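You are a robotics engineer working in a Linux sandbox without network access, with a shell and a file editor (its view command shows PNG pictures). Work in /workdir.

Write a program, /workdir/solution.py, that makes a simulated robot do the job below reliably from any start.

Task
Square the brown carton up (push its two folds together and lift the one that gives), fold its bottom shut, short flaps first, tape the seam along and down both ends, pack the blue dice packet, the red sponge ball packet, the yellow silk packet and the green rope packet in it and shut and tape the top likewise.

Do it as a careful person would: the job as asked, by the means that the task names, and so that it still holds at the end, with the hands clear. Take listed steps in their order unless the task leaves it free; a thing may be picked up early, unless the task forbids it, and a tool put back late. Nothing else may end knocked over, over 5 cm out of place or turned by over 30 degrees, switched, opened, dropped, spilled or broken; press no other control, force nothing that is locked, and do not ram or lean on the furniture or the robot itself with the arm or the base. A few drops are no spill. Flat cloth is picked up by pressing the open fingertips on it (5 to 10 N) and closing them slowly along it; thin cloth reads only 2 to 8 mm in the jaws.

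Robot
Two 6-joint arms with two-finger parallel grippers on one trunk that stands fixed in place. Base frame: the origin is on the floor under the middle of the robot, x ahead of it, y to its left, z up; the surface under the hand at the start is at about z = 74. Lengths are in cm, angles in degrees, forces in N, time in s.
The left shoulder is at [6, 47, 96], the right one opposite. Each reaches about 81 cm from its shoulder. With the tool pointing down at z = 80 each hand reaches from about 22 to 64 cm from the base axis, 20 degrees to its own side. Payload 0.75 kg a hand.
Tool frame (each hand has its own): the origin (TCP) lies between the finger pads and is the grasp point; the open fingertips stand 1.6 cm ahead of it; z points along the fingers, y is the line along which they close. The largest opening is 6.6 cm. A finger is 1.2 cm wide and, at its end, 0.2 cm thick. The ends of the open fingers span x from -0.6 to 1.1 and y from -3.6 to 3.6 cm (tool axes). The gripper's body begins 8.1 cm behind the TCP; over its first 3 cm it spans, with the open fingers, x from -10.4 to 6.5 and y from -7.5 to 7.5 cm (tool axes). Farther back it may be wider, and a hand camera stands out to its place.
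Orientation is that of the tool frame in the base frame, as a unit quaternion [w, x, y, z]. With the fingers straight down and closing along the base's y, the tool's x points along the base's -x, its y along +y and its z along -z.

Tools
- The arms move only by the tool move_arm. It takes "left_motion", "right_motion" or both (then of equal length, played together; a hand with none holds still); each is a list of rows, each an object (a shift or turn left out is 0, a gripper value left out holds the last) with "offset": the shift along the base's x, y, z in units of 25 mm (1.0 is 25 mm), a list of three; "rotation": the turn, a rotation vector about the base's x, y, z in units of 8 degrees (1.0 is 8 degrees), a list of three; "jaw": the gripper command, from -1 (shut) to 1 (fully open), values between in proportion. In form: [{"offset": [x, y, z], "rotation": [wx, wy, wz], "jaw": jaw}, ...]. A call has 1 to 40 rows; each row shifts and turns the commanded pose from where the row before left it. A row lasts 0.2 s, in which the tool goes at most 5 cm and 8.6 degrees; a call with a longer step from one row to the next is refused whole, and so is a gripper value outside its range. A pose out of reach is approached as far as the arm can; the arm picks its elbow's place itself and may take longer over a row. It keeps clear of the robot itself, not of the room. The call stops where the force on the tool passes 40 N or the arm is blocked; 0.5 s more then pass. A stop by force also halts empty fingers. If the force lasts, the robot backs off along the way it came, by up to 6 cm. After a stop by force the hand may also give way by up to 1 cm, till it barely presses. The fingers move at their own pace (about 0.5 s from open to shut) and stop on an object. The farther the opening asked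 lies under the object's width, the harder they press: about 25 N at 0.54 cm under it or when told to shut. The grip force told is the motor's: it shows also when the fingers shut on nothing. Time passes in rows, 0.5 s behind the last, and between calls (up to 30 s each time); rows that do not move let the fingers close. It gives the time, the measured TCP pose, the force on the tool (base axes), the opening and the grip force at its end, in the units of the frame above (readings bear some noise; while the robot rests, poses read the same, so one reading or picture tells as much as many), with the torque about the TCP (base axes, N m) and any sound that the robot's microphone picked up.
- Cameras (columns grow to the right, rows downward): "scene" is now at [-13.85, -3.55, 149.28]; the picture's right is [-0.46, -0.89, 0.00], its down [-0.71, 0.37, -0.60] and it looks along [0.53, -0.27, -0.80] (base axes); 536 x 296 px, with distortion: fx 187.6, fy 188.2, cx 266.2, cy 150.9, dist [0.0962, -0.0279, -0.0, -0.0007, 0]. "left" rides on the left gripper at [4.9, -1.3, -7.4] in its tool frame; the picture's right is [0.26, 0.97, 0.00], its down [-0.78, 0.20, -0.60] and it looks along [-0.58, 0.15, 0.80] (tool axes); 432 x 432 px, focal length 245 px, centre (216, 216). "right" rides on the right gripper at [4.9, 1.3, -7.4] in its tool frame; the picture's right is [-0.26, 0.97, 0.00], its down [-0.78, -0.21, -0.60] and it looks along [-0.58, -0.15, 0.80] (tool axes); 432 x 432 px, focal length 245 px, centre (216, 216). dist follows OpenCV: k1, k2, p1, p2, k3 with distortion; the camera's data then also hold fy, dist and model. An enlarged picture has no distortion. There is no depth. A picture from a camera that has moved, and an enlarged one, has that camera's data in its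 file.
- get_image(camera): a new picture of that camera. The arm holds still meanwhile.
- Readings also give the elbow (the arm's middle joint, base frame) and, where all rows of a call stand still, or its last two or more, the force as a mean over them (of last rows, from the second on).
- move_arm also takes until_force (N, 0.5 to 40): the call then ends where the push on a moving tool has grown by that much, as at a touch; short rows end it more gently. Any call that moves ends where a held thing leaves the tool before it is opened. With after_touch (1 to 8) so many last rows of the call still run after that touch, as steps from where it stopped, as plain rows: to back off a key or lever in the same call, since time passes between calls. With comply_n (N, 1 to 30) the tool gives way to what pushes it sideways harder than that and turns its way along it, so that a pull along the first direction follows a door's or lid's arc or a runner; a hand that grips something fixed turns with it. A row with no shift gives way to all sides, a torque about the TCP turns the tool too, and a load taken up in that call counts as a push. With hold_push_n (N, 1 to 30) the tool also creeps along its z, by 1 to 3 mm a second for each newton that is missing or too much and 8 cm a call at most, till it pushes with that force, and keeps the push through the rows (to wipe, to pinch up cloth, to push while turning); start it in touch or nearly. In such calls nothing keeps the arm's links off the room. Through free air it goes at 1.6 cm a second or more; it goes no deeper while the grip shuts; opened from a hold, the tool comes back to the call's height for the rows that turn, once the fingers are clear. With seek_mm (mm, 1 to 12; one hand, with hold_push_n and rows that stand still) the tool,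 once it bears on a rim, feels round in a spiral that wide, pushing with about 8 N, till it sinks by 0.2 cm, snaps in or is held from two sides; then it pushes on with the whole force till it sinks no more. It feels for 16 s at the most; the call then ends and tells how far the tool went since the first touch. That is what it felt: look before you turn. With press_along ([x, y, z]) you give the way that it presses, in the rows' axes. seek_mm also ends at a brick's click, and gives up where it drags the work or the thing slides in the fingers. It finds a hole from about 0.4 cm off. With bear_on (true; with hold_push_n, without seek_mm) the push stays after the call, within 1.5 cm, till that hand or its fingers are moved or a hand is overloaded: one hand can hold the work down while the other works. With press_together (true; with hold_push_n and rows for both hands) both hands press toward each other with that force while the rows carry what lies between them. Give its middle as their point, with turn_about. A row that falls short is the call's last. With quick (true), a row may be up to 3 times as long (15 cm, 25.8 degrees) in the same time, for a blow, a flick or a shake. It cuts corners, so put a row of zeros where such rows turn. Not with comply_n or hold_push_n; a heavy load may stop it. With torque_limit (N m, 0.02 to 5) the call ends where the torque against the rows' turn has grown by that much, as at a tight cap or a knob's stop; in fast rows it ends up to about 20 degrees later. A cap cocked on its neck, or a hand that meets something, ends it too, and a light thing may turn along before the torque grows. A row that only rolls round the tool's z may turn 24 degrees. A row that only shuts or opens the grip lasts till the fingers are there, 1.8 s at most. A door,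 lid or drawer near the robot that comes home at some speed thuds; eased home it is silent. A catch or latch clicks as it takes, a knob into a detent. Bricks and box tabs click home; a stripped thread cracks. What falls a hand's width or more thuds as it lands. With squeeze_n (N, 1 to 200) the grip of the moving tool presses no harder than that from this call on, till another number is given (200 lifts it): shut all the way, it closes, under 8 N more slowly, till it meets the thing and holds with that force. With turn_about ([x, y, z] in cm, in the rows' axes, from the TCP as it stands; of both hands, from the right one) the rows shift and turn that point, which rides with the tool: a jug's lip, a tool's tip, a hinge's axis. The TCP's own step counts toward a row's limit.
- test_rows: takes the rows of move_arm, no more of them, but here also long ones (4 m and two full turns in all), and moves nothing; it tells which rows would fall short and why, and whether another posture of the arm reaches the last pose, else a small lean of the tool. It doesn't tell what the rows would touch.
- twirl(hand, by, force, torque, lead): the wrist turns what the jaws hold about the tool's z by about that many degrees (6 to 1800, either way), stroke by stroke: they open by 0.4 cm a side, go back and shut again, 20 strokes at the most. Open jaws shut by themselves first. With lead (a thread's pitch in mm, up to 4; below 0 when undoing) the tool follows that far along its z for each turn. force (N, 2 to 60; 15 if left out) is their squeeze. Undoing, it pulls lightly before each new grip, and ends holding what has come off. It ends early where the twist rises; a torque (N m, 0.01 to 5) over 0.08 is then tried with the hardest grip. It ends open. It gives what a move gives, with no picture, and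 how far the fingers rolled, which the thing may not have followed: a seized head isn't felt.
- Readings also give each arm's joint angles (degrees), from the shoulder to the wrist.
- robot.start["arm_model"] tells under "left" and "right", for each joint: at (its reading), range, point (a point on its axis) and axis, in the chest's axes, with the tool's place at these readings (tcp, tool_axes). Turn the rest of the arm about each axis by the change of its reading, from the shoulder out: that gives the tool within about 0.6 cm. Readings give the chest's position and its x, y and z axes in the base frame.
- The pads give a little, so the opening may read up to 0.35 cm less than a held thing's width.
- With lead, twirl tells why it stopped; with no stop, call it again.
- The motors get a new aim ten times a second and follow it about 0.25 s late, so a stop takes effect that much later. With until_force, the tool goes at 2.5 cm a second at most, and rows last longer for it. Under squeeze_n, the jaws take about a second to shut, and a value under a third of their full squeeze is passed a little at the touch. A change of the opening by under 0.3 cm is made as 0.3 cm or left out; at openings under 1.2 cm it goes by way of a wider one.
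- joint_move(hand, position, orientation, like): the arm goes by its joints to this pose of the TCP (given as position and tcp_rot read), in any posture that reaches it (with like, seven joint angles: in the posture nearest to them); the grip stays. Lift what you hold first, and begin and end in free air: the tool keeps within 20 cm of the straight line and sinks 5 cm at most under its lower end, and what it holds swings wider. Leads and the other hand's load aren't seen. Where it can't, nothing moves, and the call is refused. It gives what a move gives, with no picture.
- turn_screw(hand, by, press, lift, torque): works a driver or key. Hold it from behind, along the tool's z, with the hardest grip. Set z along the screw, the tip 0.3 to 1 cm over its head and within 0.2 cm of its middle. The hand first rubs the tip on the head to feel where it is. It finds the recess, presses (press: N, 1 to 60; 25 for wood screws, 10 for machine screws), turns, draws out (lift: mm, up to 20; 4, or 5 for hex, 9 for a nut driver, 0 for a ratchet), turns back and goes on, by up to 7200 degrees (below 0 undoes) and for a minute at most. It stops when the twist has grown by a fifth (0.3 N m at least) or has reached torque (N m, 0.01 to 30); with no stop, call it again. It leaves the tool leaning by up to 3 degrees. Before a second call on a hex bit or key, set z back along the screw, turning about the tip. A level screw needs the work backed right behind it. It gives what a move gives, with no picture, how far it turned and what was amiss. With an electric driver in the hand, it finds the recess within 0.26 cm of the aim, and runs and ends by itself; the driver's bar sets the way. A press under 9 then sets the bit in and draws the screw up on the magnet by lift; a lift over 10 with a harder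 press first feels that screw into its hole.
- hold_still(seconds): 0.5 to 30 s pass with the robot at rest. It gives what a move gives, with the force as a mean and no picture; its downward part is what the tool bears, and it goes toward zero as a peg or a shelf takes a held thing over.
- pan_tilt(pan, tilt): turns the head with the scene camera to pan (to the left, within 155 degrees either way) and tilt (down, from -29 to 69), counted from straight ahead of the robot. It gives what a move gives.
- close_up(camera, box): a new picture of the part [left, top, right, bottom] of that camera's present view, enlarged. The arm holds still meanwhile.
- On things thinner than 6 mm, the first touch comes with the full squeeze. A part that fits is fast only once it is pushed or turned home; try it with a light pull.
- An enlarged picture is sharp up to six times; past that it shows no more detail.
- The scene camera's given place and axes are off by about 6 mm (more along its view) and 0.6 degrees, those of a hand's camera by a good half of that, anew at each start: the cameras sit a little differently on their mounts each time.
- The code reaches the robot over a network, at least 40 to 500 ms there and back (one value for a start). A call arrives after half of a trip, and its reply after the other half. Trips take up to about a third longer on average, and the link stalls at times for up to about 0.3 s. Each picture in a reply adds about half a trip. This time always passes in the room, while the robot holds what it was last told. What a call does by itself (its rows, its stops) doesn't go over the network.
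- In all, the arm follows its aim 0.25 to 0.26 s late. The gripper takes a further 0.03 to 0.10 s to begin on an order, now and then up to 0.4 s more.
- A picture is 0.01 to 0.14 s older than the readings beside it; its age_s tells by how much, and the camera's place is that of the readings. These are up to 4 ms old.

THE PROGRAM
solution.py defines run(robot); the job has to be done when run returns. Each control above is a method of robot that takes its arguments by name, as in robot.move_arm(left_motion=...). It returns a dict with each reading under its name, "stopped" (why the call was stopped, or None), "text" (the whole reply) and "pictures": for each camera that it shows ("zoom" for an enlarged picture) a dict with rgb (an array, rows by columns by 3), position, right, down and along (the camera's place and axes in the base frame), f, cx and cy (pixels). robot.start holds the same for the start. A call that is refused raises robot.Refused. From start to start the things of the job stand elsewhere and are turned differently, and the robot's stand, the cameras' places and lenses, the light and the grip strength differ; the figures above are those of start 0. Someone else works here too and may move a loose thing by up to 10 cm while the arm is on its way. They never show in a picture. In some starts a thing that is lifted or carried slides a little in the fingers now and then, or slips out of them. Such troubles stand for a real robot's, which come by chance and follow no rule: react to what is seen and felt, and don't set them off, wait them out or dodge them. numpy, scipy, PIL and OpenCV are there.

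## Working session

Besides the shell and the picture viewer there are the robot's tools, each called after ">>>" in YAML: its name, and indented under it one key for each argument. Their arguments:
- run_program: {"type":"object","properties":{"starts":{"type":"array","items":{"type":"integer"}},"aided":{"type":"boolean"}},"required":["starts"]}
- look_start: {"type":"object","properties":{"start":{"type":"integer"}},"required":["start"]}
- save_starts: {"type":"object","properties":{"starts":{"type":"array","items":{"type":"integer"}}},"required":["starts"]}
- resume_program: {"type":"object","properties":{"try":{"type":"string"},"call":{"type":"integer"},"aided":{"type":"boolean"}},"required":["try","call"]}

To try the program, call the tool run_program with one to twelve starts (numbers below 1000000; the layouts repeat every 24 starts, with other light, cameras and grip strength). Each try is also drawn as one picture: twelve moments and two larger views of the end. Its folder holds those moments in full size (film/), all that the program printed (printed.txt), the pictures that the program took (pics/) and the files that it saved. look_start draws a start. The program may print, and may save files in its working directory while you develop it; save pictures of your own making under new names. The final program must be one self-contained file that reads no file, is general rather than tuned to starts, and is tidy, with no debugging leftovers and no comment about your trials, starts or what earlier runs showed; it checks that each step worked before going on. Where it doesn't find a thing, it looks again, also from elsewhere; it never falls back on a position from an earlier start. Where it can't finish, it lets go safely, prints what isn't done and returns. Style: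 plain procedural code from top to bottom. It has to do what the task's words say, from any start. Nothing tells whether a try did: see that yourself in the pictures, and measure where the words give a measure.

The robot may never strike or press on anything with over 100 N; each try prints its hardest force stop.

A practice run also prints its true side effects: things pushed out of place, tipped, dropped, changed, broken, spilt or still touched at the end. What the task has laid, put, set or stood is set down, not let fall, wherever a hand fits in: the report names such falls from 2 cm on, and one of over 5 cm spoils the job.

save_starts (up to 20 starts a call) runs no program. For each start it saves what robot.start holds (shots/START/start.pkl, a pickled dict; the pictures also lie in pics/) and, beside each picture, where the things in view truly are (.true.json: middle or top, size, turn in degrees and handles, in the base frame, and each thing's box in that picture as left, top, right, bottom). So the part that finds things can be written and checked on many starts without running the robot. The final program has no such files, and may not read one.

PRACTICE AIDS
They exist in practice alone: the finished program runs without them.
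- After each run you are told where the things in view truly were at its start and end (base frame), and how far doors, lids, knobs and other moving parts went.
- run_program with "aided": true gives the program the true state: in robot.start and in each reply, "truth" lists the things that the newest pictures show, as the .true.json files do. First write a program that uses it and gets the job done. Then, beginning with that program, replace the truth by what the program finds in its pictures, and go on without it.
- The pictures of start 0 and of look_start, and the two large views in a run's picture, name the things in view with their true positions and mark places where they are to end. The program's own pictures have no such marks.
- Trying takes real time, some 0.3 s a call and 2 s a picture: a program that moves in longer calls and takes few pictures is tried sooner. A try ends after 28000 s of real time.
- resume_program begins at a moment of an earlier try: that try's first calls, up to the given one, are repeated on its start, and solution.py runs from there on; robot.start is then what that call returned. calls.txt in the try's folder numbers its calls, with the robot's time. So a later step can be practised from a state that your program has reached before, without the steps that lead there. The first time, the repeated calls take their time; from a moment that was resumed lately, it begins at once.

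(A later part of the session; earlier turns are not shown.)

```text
truly, at the start (base frame, cm): brown carton middle [37.4, -4.2, 74.2], turned -88.0 degrees; blue dice packet middle [34.2, 18.6, 76.0], turned -86.0 degrees; brown carton inside top [33.0, -4.3, 81.8], turned -88.0 degrees; red sponge ball packet middle [40.6, 24.2, 76.5], turned -91.0 degrees; yellow silk packet middle [47.3, 19.4, 75.8], turned -87.0 degrees; green rope packet middle [53.5, 23.5, 76.3], turned -92.0 degrees; brown carton left wall middle [37.3, -0.7, 74.8], turned to 2.0 degrees (shut 90.0, open 0.0); stock tray middle [43.7, 21.3, 74.6], turned -89.0 degrees; brown carton left bottom flap middle [28.8, -1.0, 74.8], turned to 0.0 degrees (shut 90.0, open 0.0); brown carton front bottom flap middle [28.5, -4.5, 74.2], turned to 0.0 degrees (shut 90.0, open 0.0); brown carton left top flap middle [45.8, -0.4, 74.8], turned to 0.0 degrees (shut 90.0, open 0.0); brown carton front top flap middle [46.3, -3.9, 74.2], turned to 0.0 degrees (shut 90.0, open 0.0); brown carton back wall middle [38.0, -19.2, 75.1], turned to 178.0 degrees (shut 90.0, open 0.0); brown carton back bottom flap middle [29.1, -19.5, 75.1], turned to 0.0 degrees (shut 90.0, open 0.0); brown carton back top flap middle [46.8, -18.8, 75.1], turned to 0.0 degrees (shut 90.0, open 0.0); red tape gun middle [44.3, -37.6, 76.9], turned 12.0 degrees
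truly, at the end (base frame, cm): brown carton middle [34.4, -21.6, 79.2], turned 98.0 degrees; blue dice packet middle [27.6, -2.7, 75.4], turned -56.0 degrees; red sponge ball packet middle [41.5, 24.3, 76.5], turned -84.0 degrees; yellow silk packet middle [47.3, 19.4, 75.8], turned -87.0 degrees; green rope packet middle [53.5, 23.5, 76.3], turned -92.0 degrees; brown carton left top flap middle [43.5, -31.3, 87.8], turned to -0.1 degrees (shut 90.0, open 0.0); brown carton front top flap middle [34.5, -21.6, 88.1], turned to 1.1 degrees (shut 90.0, open 0.0); brown carton left wall middle [43.6, -31.3, 79.3], turned to 87.7 degrees (shut 90.0, open 0.0); red tape gun middle [44.2, -37.7, 76.9], turned 10.0 degrees; brown carton left bottom flap middle [42.9, -27.5, 74.6], turned to 89.7 degrees (shut 90.0, open 0.0); red t-shirt middle [59.4, 52.6, 79.0], its own corners (two of the hem, then the upper outer ends) [[55.1, 42.8, 74.6], [56.9, 46.0, 74.5], [63.4, 43.0, 77.4], [61.9, 43.0, 74.8]], the middle of its top edge [61.6, 58.4, 82.3], 12% lying open; brown carton back top flap middle [49.5, -18.9, 88.2], turned to 1.1 degrees (shut 90.0, open 0.0); brown carton front bottom flap middle [38.2, -21.0, 74.2], turned to 89.9 degrees (shut 90.0, open 0.0); washing basket middle [60.0, 53.0, 78.2], turned 180.0 degrees; stock tray middle [43.7, 21.3, 74.6], turned -89.0 degrees
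truly, parts that move: brown carton left wall turns from 90 (shut) to 0 (open) degrees: 2 at the start, 2 to 135 on the way, 87.7 at the end; brown carton left bottom flap turns from 90 (shut) to 0 (open) degrees: 0 at the start, 0 to 172 on the way, 89.7 at the end; brown carton front bottom flap turns from 90 (shut) to 0 (open) degrees: 0 at the start, -1.9 to 90.4 on the way, 89.9 at the end; brown carton left top flap turns from 90 (shut) to 0 (open) degrees: 0 at the start, -0.1 to 0 on the way, -0.1 at the end; brown carton front top flap turns from 90 (shut) to 0 (open) degrees: 0 at the start, -7 to 4.8 on the way, 1.1 at the end; brown carton back wall turns from 90 (shut) to 0 (open) degrees: 178 at the start, 45 to 178 on the way, 92.3 at the end; brown carton back bottom flap turns from 90 (shut) to 0 (open) degrees: 0 at the start, -3.7 to 90.5 on the way, 89.8 at the end; brown carton back top flap turns from 90 (shut) to 0 (open) degrees: 0 at the start, -1.7 to 16 on the way, 1.1 at the end
Stopped, as I cannot get the blue packet into the box. Not done: packing it, folding its top shut, taping its top

start 1088: the program ran to its end; ended at 2535 s after 1209 calls; force stops 0; side effects: none; picture: runs/168_start1088/film.png
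truly, at the start (base frame, cm): brown carton middle [38.7, -12.8, 74.2], turned -72.0 degrees; blue dice packet middle [30.6, 15.1, 76.0], turned -94.0 degrees; brown carton inside top [34.4, -14.2, 81.8], turned -72.0 degrees; red sponge ball packet middle [37.7, 19.8, 76.5], turned -99.0 degrees; yellow silk packet middle [43.7, 14.0, 75.8], turned -95.0 degrees; green rope packet middle [50.3, 17.3, 76.3], turned -100.0 degrees; brown carton left bottom flap middle [29.5, -12.1, 74.8], turned to 0.0 degrees (shut 90.0, open 0.0); brown carton front bottom flap middle [30.2, -15.5, 74.2], turned to 0.0 degrees (shut 90.0, open 0.0); brown carton left wall middle [37.6, -9.4, 74.8], turned to 2.0 degrees (shut 90.0, open 0.0); stock tray middle [40.3, 16.4, 74.6], turned -97.0 degrees; brown carton back bottom flap middle [34.8, -29.8, 75.1], turned to 0.0 degrees (shut 90.0, open 0.0); brown carton back wall middle [43.3, -27.1, 75.1], turned to 178.0 degrees (shut 90.0, open 0.0); brown carton left top flap middle [45.7, -6.8, 74.8], turned to 0.0 degrees (shut 90.0, open 0.0); brown carton front top flap middle [47.1, -10.1, 74.2], turned to 0.0 degrees (shut 90.0, open 0.0); brown carton back top flap middle [51.8, -24.3, 75.1], turned to 0.0 degrees (shut 90.0, open 0.0)
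truly, at the end (base frame, cm): brown carton middle [39.6, -23.9, 79.2], turned 169.0 degrees; green rope packet middle [35.2, -18.5, 76.4], turned 170.0 degrees; red tape gun middle [48.2, -49.7, 76.9], turned 11.0 degrees; brown carton front top flap middle [40.3, -20.1, 84.3], turned to 89.9 degrees (shut 90.0, open 0.0); brown carton right top flap middle [33.7, -14.9, 83.9], turned to 90.0 degrees (shut 90.0, open 0.0); red t-shirt middle [59.4, 42.7, 79.0], its own corners (two of the hem, then the upper outer ends) [[55.1, 32.8, 74.6], [56.9, 36.0, 74.5], [63.4, 33.0, 77.4], [61.9, 33.0, 74.8]], the middle of its top edge [61.6, 48.5, 82.3], 12% lying open; brown carton left top flap middle [48.2, -17.7, 83.9], turned to 90.0 degrees (shut 90.0, open 0.0); brown carton right wall middle [30.0, -14.2, 79.2], turned to 89.2 degrees (shut 90.0, open 0.0); washing basket middle [60.0, 43.0, 78.2], turned -180.0 degrees; brown carton back top flap middle [41.6, -12.5, 84.3], turned to 90.3 degrees (shut 90.0, open 0.0)
truly, parts that move: brown carton left bottom flap turns from 90 (shut) to 0 (open) degrees: 0 at the start, 0 to 170.5 on the way, 89.7 at the end; brown carton front bottom flap turns from 90 (shut) to 0 (open) degrees: 0 at the start, -2 to 91.3 on the way, 90 at the end; brown carton left wall turns from 90 (shut) to 0 (open) degrees: 2 at the start, 2 to 135 on the way, 89.2 at the end; brown carton back bottom flap turns from 90 (shut) to 0 (open) degrees: 0 at the start, -8 to 91.2 on the way, 90 at the end; brown carton back wall turns from 90 (shut) to 0 (open) degrees: 178 at the start, 45 to 178 on the way, 90.8 at the end; brown carton left top flap turns from 90 (shut) to 0 (open) degrees: 0 at the start, 0 to 146.5 on the way, 90 at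 the end; brown carton front top flap turns from 90 (shut) to 0 (open) degrees: 0 at the start, -56.5 to 90.5 on the way, 89.9 at the end; brown carton back top flap turns from 90 (shut) to 0 (open) degrees: 0 at the start, -71.7 to 90.5 on the way, 90.3 at the end

start 1099: the program ran to its end; ended at 2141 s after 1185 calls; force stops 0; side effects: none; picture: runs/168_start1099/film.png
truly, at the start (base frame, cm): blue dice packet middle [39.4, 4.4, 76.0], turned 0.0 degrees; brown carton inside top [40.4, -22.9, 81.8], turned -111.0 degrees; red sponge ball packet middle [34.2, 11.1, 76.5], turned -5.0 degrees; yellow silk packet middle [39.5, 17.5, 75.8], turned -1.0 degrees; green rope packet middle [35.8, 23.9, 76.3], turned -6.0 degrees; brown carton left bottom flap middle [37.9, -18.1, 74.8], turned to 0.0 degrees (shut 90.0, open 0.0); brown carton front bottom flap middle [36.3, -21.3, 74.2], turned to 0.0 degrees (shut 90.0, open 0.0); brown carton back bottom flap middle [30.9, -35.2, 75.1], turned to 0.0 degrees (shut 90.0, open 0.0); brown carton left wall middle [45.8, -21.2, 74.8], turned to 2.0 degrees (shut 90.0, open 0.0); brown carton back wall middle [39.2, -38.5, 75.1], turned to 178.0 degrees (shut 90.0, open 0.0); stock tray middle [37.3, 14.0, 74.6], turned -3.0 degrees; brown carton left top flap middle [53.8, -24.3, 74.8], turned to 0.0 degrees (shut 90.0, open 0.0); brown carton front top flap middle [52.9, -27.7, 74.2], turned to 0.0 degrees (shut 90.0, open 0.0); brown carton back top flap middle [47.4, -41.7, 75.1], turned to 0.0 degrees (shut 90.0, open 0.0)
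truly, at the end (base frame, cm): brown carton middle [37.9, -23.4, 79.2], turned 166.0 degrees; blue dice packet middle [44.0, -20.8, 76.1], turned -12.0 degrees; red tape gun middle [51.5, -58.4, 76.9], turned 6.0 degrees; brown carton front top flap middle [38.8, -19.6, 84.3], turned to 90.2 degrees (shut 90.0, open 0.0); brown carton right top flap middle [32.5, -14.1, 83.9], turned to 90.0 degrees (shut 90.0, open 0.0)
truly, parts that move: brown carton left bottom flap turns from 90 (shut) to 0 (open) degrees: 0 at the start, 0 to 171 on the way, 89.7 at the end; brown carton front bottom flap turns from 90 (shut) to 0 (open) degrees: 0 at the start, -3.7 to 90.8 on the way, 90 at the end; brown carton back bottom flap turns from 90 (shut) to 0 (open) degrees: 0 at the start, -3.9 to 90.9 on the way, 90 at the end; brown carton left wall turns from 90 (shut) to 0 (open) degrees: 2 at the start, 2 to 135 on the way, 89.2 at the end; brown carton back wall turns from 90 (shut) to 0 (open) degrees: 178 at the start, 45 to 178 on the way, 90.8 at the end; brown carton left top flap turns from 90 (shut) to 0 (open) degrees: 0 at the start, -0.1 to 146.5 on the way, 90 at the end; brown carton front top flap turns from 90 (shut) to 0 (open) degrees: 0 at the start, -57.5 to 90.6 on the way, 90.2 at the end; brown carton back top flap turns from 90 (shut) to 0 (open) degrees: 0 at the start, -55.7 to 90.5 on the way, 90.3 at the end

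start 1110: the program ran to its end; ended at 2538 s after 1208 calls; force stops 0; side effects: none; picture: runs/168_start1110/film.png
truly, at the start (base frame, cm): blue dice packet middle [42.4, 29.5, 76.0], turned 178.0 degrees; brown carton inside top [41.3, -8.4, 81.8], turned -117.0 degrees; red sponge ball packet middle [47.4, 22.6, 76.5], turned 173.0 degrees; yellow silk packet middle [41.8, 16.4, 75.8], turned 177.0 degrees; green rope packet middle [45.3, 9.9, 76.3], turned 172.0 degrees; brown carton back bottom flap middle [30.5, -19.6, 75.1], turned to 0.0 degrees (shut 90.0, open 0.0); stock tray middle [44.1, 19.8, 74.6], turned 175.0 degrees; brown carton front bottom flap middle [37.4, -6.3, 74.2], turned to 0.0 degrees (shut 90.0, open 0.0); brown carton left bottom flap middle [39.3, -3.4, 74.8], turned to 0.0 degrees (shut 90.0, open 0.0); brown carton back wall middle [38.4, -23.7, 75.1], turned to 178.0 degrees (shut 90.0, open 0.0); brown carton left wall middle [46.9, -7.3, 74.8], turned to 2.0 degrees (shut 90.0, open 0.0); brown carton back top flap middle [46.3, -27.8, 75.1], turned to 0.0 degrees (shut 90.0, open 0.0); brown carton front top flap middle [53.2, -14.5, 74.2], turned to 0.0 degrees (shut 90.0, open 0.0); brown carton left top flap middle [54.4, -11.2, 74.8], turned to 0.0 degrees (shut 90.0, open 0.0)
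truly, at the end (base frame, cm): brown carton middle [37.7, -23.9, 79.2], turned 167.0 degrees; green rope packet middle [33.8, -19.0, 76.4], turned -13.0 degrees; brown carton front top flap middle [38.6, -20.2, 84.3], turned to 90.2 degrees (shut 90.0, open 0.0); red tape gun middle [51.1, -43.8, 76.9], turned 2.0 degrees; brown carton right top flap middle [32.4, -15.0, 83.9], turned to 90.0 degrees (shut 90.0, open 0.0); brown carton left top flap middle [46.8, -18.0, 83.9], turned to 90.0 degrees (shut 90.0, open 0.0); red t-shirt middle [64.4, 47.6, 79.0], its own corners (two of the hem, then the upper outer ends) [[60.1, 37.8, 74.6], [61.9, 41.0, 74.5], [68.4, 38.0, 77.4], [66.9, 38.0, 74.8]], the middle of its top edge [66.6, 53.4, 82.3], 12% lying open
truly, parts that move: brown carton back bottom flap turns from 90 (shut) to 0 (open) degrees: 0 at the start, -7 to 90.4 on the way, 90 at the end; brown carton front bottom flap turns from 90 (shut) to 0 (open) degrees: 0 at the start, -2 to 90.5 on the way, 90 at the end; brown carton left bottom flap turns from 90 (shut) to 0 (open) degrees: 0 at the start, 0 to 163.7 on the way, 89.7 at the end; brown carton back wall turns from 90 (shut) to 0 (open) degrees: 178 at the start, 45 to 178 on the way, 88.5 at the end; brown carton left wall turns from 90 (shut) to 0 (open) degrees: 2 at the start, 2 to 135 on the way, 91.5 at the end; brown carton back top flap turns from 90 (shut) to 0 (open) degrees: 0 at the start, -52.2 to 90.3 on the way, 90.3 at the end; brown carton front top flap turns from 90 (shut) to 0 (open) degrees: 0 at the start, -58.5 to 90.4 on the way, 90.2 at the end; brown carton left top flap turns from 90 (shut) to 0 (open) degrees: 0 at the start, 0 to 146.5 on the way, 90 at the end

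start 1121: the program ran to its end; ended at 2108 s after 1170 calls; force stops 0; side effects: none; picture: runs/168_start1121/film.png
truly, at the start (base frame, cm): brown carton middle [37.8, -18.2, 74.2], turned -62.0 degrees; blue dice packet middle [51.8, 14.4, 76.0], turned 105.0 degrees; brown carton inside top [33.9, -20.3, 81.8], turned -62.0 degrees; red sponge ball packet middle [46.5, 7.7, 76.5], turned 100.0 degrees; yellow silk packet middle [39.0, 11.2, 75.8], turned 104.0 degrees; green rope packet middle [33.8, 6.0, 76.3], turned 99.0 degrees; brown carton back wall middle [45.0, -31.4, 75.1], turned to 178.0 degrees (shut 90.0, open 0.0); brown carton back bottom flap middle [37.2, -35.6, 75.1], turned to 0.0 degrees (shut 90.0, open 0.0); brown carton back top flap middle [52.8, -27.2, 75.1], turned to 0.0 degrees (shut 90.0, open 0.0); brown carton front bottom flap middle [30.0, -22.4, 74.2], turned to 0.0 degrees (shut 90.0, open 0.0); brown carton left wall middle [36.2, -15.1, 74.8], turned to 2.0 degrees (shut 90.0, open 0.0); brown carton left bottom flap middle [28.7, -19.2, 74.8], turned to 0.0 degrees (shut 90.0, open 0.0); brown carton front top flap middle [45.7, -14.0, 74.2], turned to 0.0 degrees (shut 90.0, open 0.0); stock tray middle [43.0, 10.0, 74.6], turned 102.0 degrees; brown carton left top flap middle [43.6, -11.1, 74.8], turned to 0.0 degrees (shut 90.0, open 0.0); red tape gun middle [48.3, -54.0, 76.9], turned 5.0 degrees
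truly, at the end (base frame, cm): brown carton middle [38.2, -23.2, 79.2], turned 166.0 degrees; blue dice packet middle [45.1, -20.4, 76.1], turned 169.0 degrees; red tape gun middle [48.5, -53.8, 76.9], turned 3.0 degrees; brown carton front top flap middle [39.1, -19.5, 84.3], turned to 89.9 degrees (shut 90.0, open 0.0); brown carton right top flap middle [32.8, -13.9, 83.9], turned to 90.0 degrees (shut 90.0, open 0.0); red t-shirt middle [59.4, 37.6, 79.0], its own corners (two of the hem, then the upper outer ends) [[55.1, 27.8, 74.6], [56.9, 31.0, 74.5], [63.4, 28.0, 77.4], [61.9, 28.0, 74.8]], the middle of its top edge [61.6, 43.4, 82.3], 12% lying open; brown carton left top flap middle [47.1, -17.5, 83.9], turned to 90.1 degrees (shut 90.0, open 0.0); washing basket middle [60.0, 38.0, 78.2], turned 180.0 degrees; brown carton right wall middle [29.1, -13.0, 79.2], turned to 89.2 degrees (shut 90.0, open 0.0); brown carton back top flap middle [40.8, -11.9, 84.3], turned to 90.3 degrees (shut 90.0, open 0.0)
truly, parts that move: brown carton back wall turns from 90 (shut) to 0 (open) degrees: 178 at the start, 45 to 178 on the way, 90.8 at the end; brown carton back bottom flap turns from 90 (shut) to 0 (open) degrees: 0 at the start, -5.2 to 90.8 on the way, 90 at the end; brown carton back top flap turns from 90 (shut) to 0 (open) degrees: 0 at the start, -53.2 to 90.4 on the way, 90.3 at the end; brown carton front bottom flap turns from 90 (shut) to 0 (open) degrees: 0 at the start, -2.5 to 90.8 on the way, 90 at the end; brown carton left wall turns from 90 (shut) to 0 (open) degrees: 2 at the start, 2 to 135 on the way, 89.2 at the end; brown carton left bottom flap turns from 90 (shut) to 0 (open) degrees: 0 at the start, 0 to 172 on the way, 89.7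 at the end; brown carton front top flap turns from 90 (shut) to 0 (open) degrees: 0 at the start, -58.2 to 90.4 on the way, 89.9 at the end; brown carton left top flap turns from 90 (shut) to 0 (open) degrees: 0 at the start, -0.1 to 146.4 on the way, 90.1 at the end
```

```bash
cd /workdir && ls runs | tail -15 && ls runs/168_start1077 && cat runs/168_start1077/printed.txt && wc -l src/*.py solution.py
```

```text
165_start93
166_start93
167_start93
168_start1000
168_start1011
168_start1022
168_start1033
168_start1044
168_start1055
168_start1066
168_start1077
168_start1088
168_start1099
168_start1110
168_start1121
calls.txt
film
film.png
pics
printed.txt
solution.py
Stopped, as I cannot get the blue packet into the box. Not done: packing it, folding its top shut, taping its top
     5 src/00_doc.py
   385 src/10_base.py
   210 src/20_see.py
   145 src/25_seebox.py
   111 src/30_calibrate.py
   249 src/50_flat.py
   387 src/60_box.py
   412 src/70_tape.py
   249 src/80_pack.py
    55 src/90_run.py
  2168 solution.py
  4376 total
```

View /workdir/runs/168_start1077/film.png

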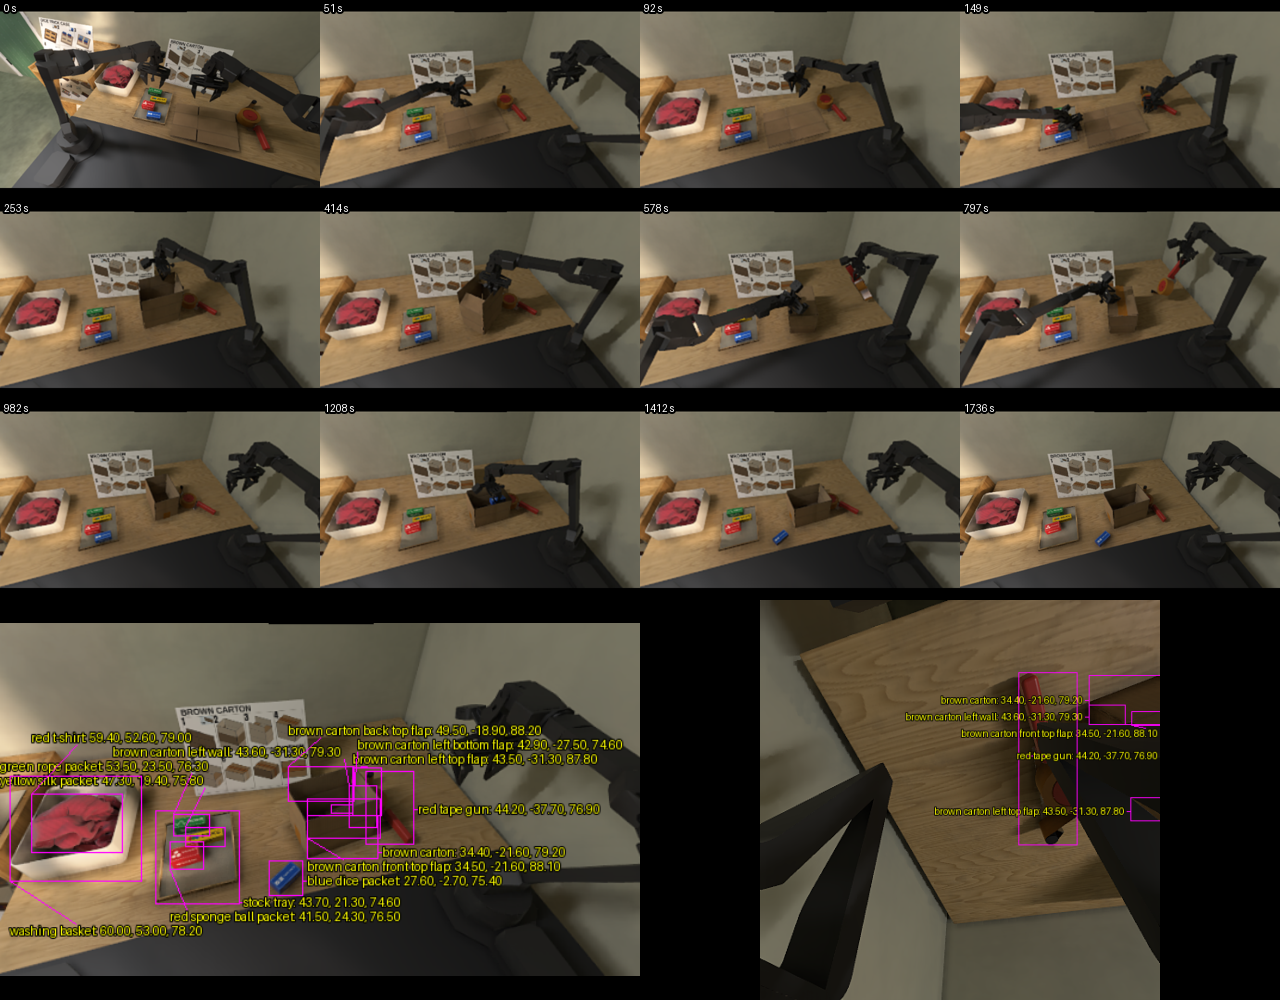

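```bash
cd /workdir && cat src/60_box.py
```

```text
# ---------------------------------------------------------------- handling the box

# Headings of the box's length: across the robot for the short flaps and for packing, away from it for the rest.
ACROSS, AWAY = -86.0, -10.0
BOX_HALF = vec(11.4, 7.8)


def box_axes():
    """The middle of the box's rim, the direction of its length and the one across it."""
    u = heading(S['box']['yaw'])
    return S['box']['rim'], u, np.cross(Z, u)


def upright():
    return S['box']['rim'][2] < RIM_UPRIGHT + 3


def work_place(yaw):
    """Where the box stands clear of the tray and as near as can be to the middle of both hands' reach."""
    def cost(p):
        faults = [2.5 - clearance(S['tray'], p, yaw, BOX_HALF),
                  S['edge'] - outline(p, yaw, (-11.4, 11.4), (-7.8, 7.8))[:, 0].min()]
        return np.maximum(faults, 0).sum() + 0.05 * norm(p - vec(41, -16, 0))

    return min((vec(x, y, 0) for x in np.arange(39, 44, 0.5) for y in np.arange(-26, -15, 0.5)), key=cost)


def cramp(p, R):
    """Above 0 where a pose of the right hand strains its arm, or comes too near to the box or the robot's stand."""
    flaps = S['box']['flaps'][2:]
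    body = p + block((-10.4, -2, 6.5), (-7.5, 0, 7.5), (-8.1, -11)) @ R.T
    low = body[body[:, 2] < S['box']['rim'][2] + 1 + 7.5 * cosd(np.abs(flaps).min())]
    room = clearance(np.vstack([low, p + block((0,), (-5, 5), (-4,)) @ R.T]), S['box']['rim'], S['box']['yaw'],
                     BOX_HALF + vec(0, 7.4 * sind(np.clip(-flaps.min(), 0, 35))))
    return max(0, strain('right', p, R)) + 2 * max(0, -room) + max(0, 15.5 - body[:, 0].min())


def roomiest(poses):
    """Which of some poses of the right hand is the least cramped, and how cramped even that one is."""
    faults = [max(cramp(p + d, R) for d in block((-0.7, 0.7), (-0.7, 0.7), (0,))) for p, R in poses]
    k = int(np.argmin([fault + 1 + R[2, 2] for fault, (_, R) in zip(faults, poses)]))
    return k, faults[k]


def drag(top, *places):
    """Presses the right fingertips on the top of a thing and drags it through some places."""
    axes = [tilted(heading(a), tilt) for a in range(-30, 196, 15) for tilt in (0, 12, 24, 36)]
    R = axes[roomiest([tool_at(top, R) for R in axes])[0]]
    press = {'hold_push_n': 10, 'press_along': [0, 0, -1]}
    travel(right=tool_at(level(top, 100), R) + (2.5,))
    come_down(right=tool_at(top + Z * 3, R), point=TIPS)
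    move(right=aim('right'), still=20, **press)
    DBG('on top', at=top)
    for a, b in zip((top,) + places, places):
        shift(right=(b - a) * FLAT, step=0.8, **press)
    park('right')


def raise_tube():
    """Takes the lying tube by its upper bottom flap and stands it on its top flaps."""
    middle, u, w = box_axes()
    skew = S['box']['skew']
    middle, goal = level(middle, TABLE + 7.85), work_place(ACROSS)
    flap = u * 7.65 * sind(skew) - w * 10.8 + Z * (15.3 * cosd(skew) - 7.65)

    def hold(angle, along, lift=2.5):
        t = angle / 90
        B = rot(Z, wrap(ACROSS - S['box']['yaw']) * t ** 3) @ rot(-u, angle)
        place = middle + (goal - middle) * vec(t, t ** 3, 0)
        place[2] = TABLE + 12.45 * sind(angle) + 7.85 * cosd(angle) + lift * min(1, 2 * t)
        return place + B @ (flap + u * along), B @ rot(-u, max(0, 22 - angle)) @ pointing(w, u)

    along = min(np.arange(-6, 3.1),
                key=lambda k: abs(k) / 4 + max(0, *[strain('right', *hold(a, k)) + 1 for a in (0, 90)]))
    p, R = hold(0, along)
    travel(right=[(p + Z * 18 - w * 3, hold(60, along)[1], 6.6), (p - w * 5.5 + Z * 4, R)])
    follow(right=[(p - w * k + Z * k * 0.37, R) for k in (5, 4, 2, 0)], step=1, still=1)
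    jaws('right', 0, 5)
    move(right=[hold(a, along) for a in range(10, 91, 10)], step=1.5, turn=5)
    DBG('up')
    follow(right=[hold(90, along, lift) for lift in (2.5, 2.5, 1.3, 0.2)], mask=FLAT, step=0.6, still=1)
    DBG('down')
    jaws('right', 4)
    shift(right=Z * 6)
    park('right')
    return dict(S['box'], rim=level(goal, RIM_UPSIDE_DOWN), yaw=ACROSS, lying=False)


def stand_up():
    for _ in range(3):
        S['box'] = insist('the opened carton', likeliest_box, raise_tube(), S['box'])
        if not S['box']['lying']:
            return
    raise Trouble('the carton does not stay on its end')


def move_box(goal, goal_yaw, lift):
    """Takes the standing box by its right-hand long flap to a place and a heading."""
    rim, u, w = box_axes()
    turn = wrap(goal_yaw - S['box']['yaw'])
    flare = np.clip(-S['box']['flaps'][3], 0, 30)
    out, up = (Z * cosd(a) - w * sind(a) for a in (flare, min(flare, 15)))
    hinge = -heading(S['box']['yaw'] + 90 - S['box']['skew']) * 7.65

    def held(t, height, side):
        B = rot(Z, turn * t)
        return rim + (goal - rim) * FLAT * t + B @ (hinge + up * 6.2) + Z * height, B @ pointing(-up, u * side)

    side = easiest('right', (-1, 1), lambda k: [held(t, 0, k) for t in np.linspace(0, 1, 7)])

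    def hold(t, height):
        return held(t, height, side)

    R = hold(0, 0)[1]
    travel(right=(rim + hinge + out * 11.2 + Z * 4, R, 6))
    follow(right=[(rim + hinge + out * (6.2 + k), R) for k in (5, 4, 1.5, 0)], step=1, still=1)
    jaws('right', 0, 4)
    follow(right=[hold(t, lift) for t in (0, 0.25, 0.5, 0.75, 1, 1)] + [hold(1, lift / 2), hold(1, 0)],
           mask=FLAT, step=1, turn=5)
    DBG('carried')
    jaws('right', 4)
    relax('right')
    shift(right=rot(Z, turn) @ out * 5 + Z * 2)
    park('right')
    S['box'].update(rim=level(goal, rim[2]), yaw=goal_yaw, skew=max(-2.0, S['box']['skew']))
    see_box()


def squeeze_corners():
    """Bends a standing tube that has sprung back past square, with its two sharp corners between the open jaws."""
    rim, u, _ = box_axes()
    diagonal = u * 11.2 + heading(S['box']['yaw'] + 90 - S['box']['skew']) * 7.65
    d, half = unit(diagonal), norm(diagonal)

    def at(h, reach, option):
        return tool_at(rim - Z * 3 - d * SIDE[h] * reach, tilted(d * SIDE[h], *option)) + (3 if reach > 10.5 else 2,)

    options = [(tilt, roll) for tilt in (55, 50, 60, 65) for roll in (0, 180)]
    options = {h: easiest(h, options, lambda option: [at(h, k, option) for k in (8.4, half + 3)]) for h in HANDS}
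    DBG('squeeze', options)
    travel(**{h: raised(at(h, half + 4, options[h]), 14) for h in HANDS})
    come_down(**{h: at(h, half + 2, options[h]) for h in HANDS}, point=TIPS)
    follow(**{h: [at(h, k, options[h]) for k in np.linspace(half, 8.4, 7)] for h in HANDS}, point=TIPS, step=0.6)
    call('hold_still', seconds=20)
    DBG('squeezed')
    move(**{h: at(h, half + 3, options[h]) for h in HANDS}, step=0.4)
    park(*HANDS)
    S['box'].update(skew=-8.0, yaw=S['box']['yaw'] - 5)
    see_box()


def place_box(yaw):
    """Brings the box to the work place at a heading, and trues it up while its walls are still loose.

    The table holds a box that was bent past square as it is, so it has to be lifted to spring back.
    """
    goal = work_place(yaw)
    for _ in range(7):
        box = S['box']
        loose = not upright() and box['flaps'][0] < 45
        if norm((goal - box['rim']) * FLAT) > 2 or abs(wrap(yaw - box['yaw'])) > 6 or loose and box['skew'] < -4:
            move_box(goal, yaw, 0.3 if S['packed'] else 3)
        elif loose and box['skew'] > 4:
            squeeze_corners()
        else:
            return


def push_short_flaps():
    """Folds both short flaps in at once, so that the box stays put."""
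    rim, u, _ = box_axes()

    def at(h, tilt, angle, radius, off=0.3):
        n = SIDE[h] * heading(S['box']['yaw'] - S['box']['skew'] * np.interp(angle, (16, 48), (1, 0)))
        spot = rim - Z * 0.3 - u * SIDE[h] * 11.2 + rot(np.cross(Z, n), angle) @ (Z * radius - n * off)
        return tool_at(spot, tilted(n, tilt), finger_front(0) if angle > 50 else finger_back(0)) + (6,)

    tilts = {h: easiest(h, range(41, 54, 2), lambda t: [at(h, t, 112, 4.2)]) for h in HANDS}
    travel(**{h: at(h, tilts[h], 0, 13, 3) for h in HANDS})
    come_down(**{h: at(h, tilts[h], 0, 5.7, 1.8) for h in HANDS})
    DBG('short', tilts)
    for angles in ((0, 8, 16), (26, 37, 48), (60, 72, 84), (98, 112)):
        follow(**{h: [at(h, tilts[h], a, np.interp(a, (0, 60, 90), (5.7, 4.6, 4.2))) for a in angles] for h in HANDS},
               point=TIPS, step=0.7, turn=3)
        DBG(angles[-1])
    shift(left=Z * 6, right=Z * 6, step=1.5)
    shift(left=Z * 6 - u * 8, right=Z * 8 + u * 5)
    park(*HANDS)
    S['box']['flaps'][:2] = 62
    see_box(0, 1)


def fold_short_flaps():
    for _ in range(3):
        place_box(ACROSS)
        push_short_flaps()
        if min(S['box']['flaps'][:2]) > 40:
            return
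    raise Trouble('the short flaps do not stay folded')


def tuck(end):
    """Bends a short flap far down between the jaws, so that it springs back no higher than level."""
    rim, u, w = box_axes()
    packed = bool(S['packed'])

    def at(inside, height, jaw):
        return tool_at(rim + u * end * (11.2 - inside) + Z * height, tilted(w, 10)) + (jaw,)

    travel(right=at(-0.4, 11, 6.6))
    come_down(right=at(-0.4, 4.2, 6.6), point=TIPS)
    follow(right=[at(*spot, 6.6) for spot in ((0.2, 2.8), (1, 1.4), (1.5, 0), (1.5, -2.5), (1.5, -3.6))],
           point=TIPS, step=0.8)
    DBG('in')
    move(right=(aim('right')[0] + u * end * 1.2, aim('right')[1], 1), step=0.3, still=6, squeeze_n=10 if packed else 200)
    DBG('tucked')
    if packed:
        call('hold_still', seconds=20)
        DBG('held')
    move(right=(aim('right')[0] - u * end * 2.2 + Z * 2.2, aim('right')[1], 6), step=0.6, still=2, squeeze_n=200)
    DBG('open')
    shift(right=Z * 12, step=1.5)
    S['box']['flaps'][0 if end > 0 else 1] = 86 if packed else 96


def tuck_short_flaps():
    """A short flap that stands up would block the long ones. The near one looks higher than it is."""
    for _ in range(7):
        place_box(AWAY)
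        ends = [end for end, angle, least in zip((1, -1), S['box']['flaps'], (80, 73)) if angle < least]
        if not ends:
            return
        for end in ends[:1] if S['packed'] else ends:
            tuck(end)
        park('right')
        see_box(0, 1)
    if min(S['box']['flaps'][:2]) < 68:
        raise Trouble('the short flaps spring back too far')
    place_box(AWAY)


def hold_top(along, aside, opening, push):
    """Presses the left fingertips on the folded long flaps and leaves them there."""
    rim, u, w = box_axes()
    spot = rim + u * along + w * aside

    def at(height, tilt):
        place = spot + Z * (height + 0.2) + w * max(0, height - 2.5) * (not aside)
        return tool_at(place, tilted(heading(-75 if aside else -64), tilt), finger_front(0)) + (opening,)

    tilt = easiest('left', range(50, 65, 2), lambda t: [at(2, t)])
    travel(left=at(9, tilt))
    follow(left=[at(z, tilt) for z in (7, 6, 5, 4, 3, 2, 1, 0.3)], point=TIPS, gain=0.6, step=0.6)
    bear_down('left', push)
    S['box']['flaps'][:] = 90
    S['busy'].add('left')


def leave_top():
    let_up('left')
    park('left')
    S['busy'].discard('left')


def push_long_flaps(first, second):
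    """Folds both long flaps in and leaves the left hand holding them down.

    The empty box would tip, so its flaps are pushed at once. The packed one would slide, so the second hand
    stays it while the first one folds.
    """
    rim, u, w = box_axes()
    axes = {'left': tilted(heading(-78), 52), 'right': tilted(w, 48)}

    def at(h, inside, height):
        return tool_at(rim + u + w * SIDE[h] * (7.6 - inside) + Z * (height + 0.2), axes[h]) + (0,)

    def lead(ways):
        follow(**{h: [at(h, *p) for p in points] for h, points in ways.items()}, point=TIPS, gain=0.6, step=0.7)
        DBG([w[-1] for w in ways.values()])

    flare = dict(zip(HANDS, np.maximum(0, -S['box']['flaps'][2:])))
    out = {h: -2.5 - 7.4 * sind(flare[h]) for h in HANDS}
    under = {h: [(out[h], min(2, 7.4 * cosd(flare[h]) - 2.7))] * 2 for h in HANDS}
    rise = [(-4.3, 1.4), (-3.7, 2.3), (-3, 3.1), (-2.1, 3.7), (-1.1, 4.1), (-0.2, 4.5)]
    fold = [(0, 5), (0.8, 5), (1.6, 5), (2.4, 4.9), (3.1, 4.5), (3.7, 3.8), (4.2, 3),
            (4.5, 2), (4.5, 1), (4.5, 0.2), (4.5, -0.3)]
    travel(**{h: at(h, out[h] - 1.5, 11) for h in HANDS})
    come_down(**{h: at(h, out[h], 5) for h in HANDS}, point=TIPS)
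    if upright() or max(flare.values()) > 20:
        lead({first: under[first] + [(-5.4, 1.2)] + rise[:3],
              second: under[second] + [(-4.4, 0.5), (-2.5, -0.3), (-1.3, -0.8), (-0.6, -0.8)]})
        lead({first: rise[3:] + fold[1:]})
        lead({second: [(-2.5, -0.3), (-3.8, 0.8)] + rise[1:] + fold[1:]})
    else:
        lead({h: [(-1, 5)] + fold for h in HANDS})
    shift(left=Z * 4 + w * 1.5, step=1)
    shift(left=Z * 4)
    hold_top(-4.5, 0, 6.6, 18)
    DBG('held')
    shift(right=Z * 4 - w, step=1)
    shift(right=Z * 6 - w * 8)
    park('right')


def fold_long_flaps():
    """On a skewed box the near short flap juts out to one side, so the long flap on the other side goes first."""
    order = HANDS if S['box']['skew'] > 1.5 else HANDS[::-1]
    for _ in range(4):
        push_long_flaps(*order)
        shut, ajar = find_box(S['box']), find_box(dict(S['box'], flaps=vec(90, 90, 50, 50)), (2, 3))
        box = ajar if not shut or ajar and ajar['fit'] > shut['fit'] + 0.05 else shut
        if box and min(box['flaps'][2:]) > 80 and norm(box['rim'] - S['box']['rim']) < 3.5:
            S['box'] = box
            return
        leave_top()
        S['box']['flaps'][2:] = 50
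        see_box(0, 1, 2, 3)
        if max(S['box']['flaps'][2:]) < 20:
            place_box(AWAY)
        order = order[::-1]
    raise Trouble('the long flaps do not lie flat')


def turn_over():
    """Lifts the box between the open fingertips of both hands and turns it the right way up."""
    rim, _, w = box_axes()
    middle = level(rim, TABLE + 10.8)
    lag = {h: np.zeros(3) for h in HANDS}
    twist = {h: np.eye(3) for h in HANDS}
    landed = {h: -np.inf for h in HANDS}

    def at(h, roll, tilt, height, off=0.0):
        out = w * SIDE[h]
        return tool_at(middle + Z * height + out * (7.85 + off), tilted(-out, tilt, roll * SIDE[h])) + (6.6,)

    def carry(*points):
        """Both hands have to stay on one axis and square to the walls, or the box slips."""
        for roll, tilt, height in points:
            goals, before = {h: at(h, roll, tilt, max(height, landed[h])) for h in HANDS}, {h: pose(h)[0] for h in HANDS}
            move(**{h: (g[0] + lag[h], twist[h] @ g[1]) for h, g in goals.items()}, step=1, turn=6, still=1,
                 hold_push_n=9, press_together=True)
            for h, g in goals.items():
                p, R = pose(h)
                miss = g[0] - p
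                if height < 0 and miss[2] < -0.7 and before[h][2] - p[2] < 0.25:
                    landed[h] = max(height, landed[h])
                miss[2] *= height >= 0
                lag[h] = np.clip(lag[h] + 0.7 * (miss - w * (miss @ w)), -5, 5)
                twist[h] = turned(0.6 * rotvec(g[1] @ R.T)) @ twist[h]
            DBG_FLIP((roll, tilt, height), goals)
        DBG(points[-1])

    travel(**{h: at(h, 180, 55, 17, 5) for h in HANDS})
    come_down(8, **{h: at(h, 180, 55, 0, 1.8) for h in HANDS}, point=TIPS)
    shift(left=-w * 2.3, right=w * 2.3, step=0.5, still=2)
    lag.update({h: aim(h)[0] - at(h, 180, 55, 0)[0] for h in HANDS})
    carry(*[(180, 55, 0)] * 3)
    carry((180, 64, 2.5), (180, 74, 5), (180, 83, 7.5), (180, 90, 9), (180, 90, 9))
    carry(*[(roll, 90, 9) for roll in range(200, 361, 20)])
    carry((0, 83, 6), (0, 74, 2), (0, 67, 0), *[(0, 63 - 2 * k, -1 - 0.75 * k) for k in range(5)])
    shift(left=w * 5, right=-w * 5, step=0.7)
    shift(left=w * 3 + Z * 16, right=Z * 16 - w * 3, step=2)
    park(*HANDS)
    S['box'].update(rim=level(rim, RIM_UPRIGHT), flaps=np.zeros(4), skew=0.0, strip=False)
    see_box()


def spread_long_flaps():
    """Bends both long flaps outward at once, to let a hand into the box."""
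    rim, _, w = box_axes()
    axes = {'left': tilted(heading(-80), 40), 'right': tilted(w, 42)}

    def at(h, angle, above=0.1):
        edge = rim + w * SIDE[h] * (7.65 + 7.4 * sind(angle)) + Z * (7.4 * cosd(angle) + above)
        return tool_at(edge, axes[h], finger_front(3)) + (0,)

    travel(**{h: at(h, -8, 6) for h in HANDS})
    come_down(3, **{h: at(h, -8, 0.7) for h in HANDS}, point=TIPS)
    follow(**{h: [at(h, a) for a in np.linspace(0, 58, 8)] for h in HANDS}, gain=0.6, step=0.7)
    DBG('spread')
    relax(*HANDS)
    shift(left=Z * 7, right=Z * 7, step=1.5)
    park(*HANDS)
    S['box']['flaps'][2:] = -33
    see_box(2, 3)
```

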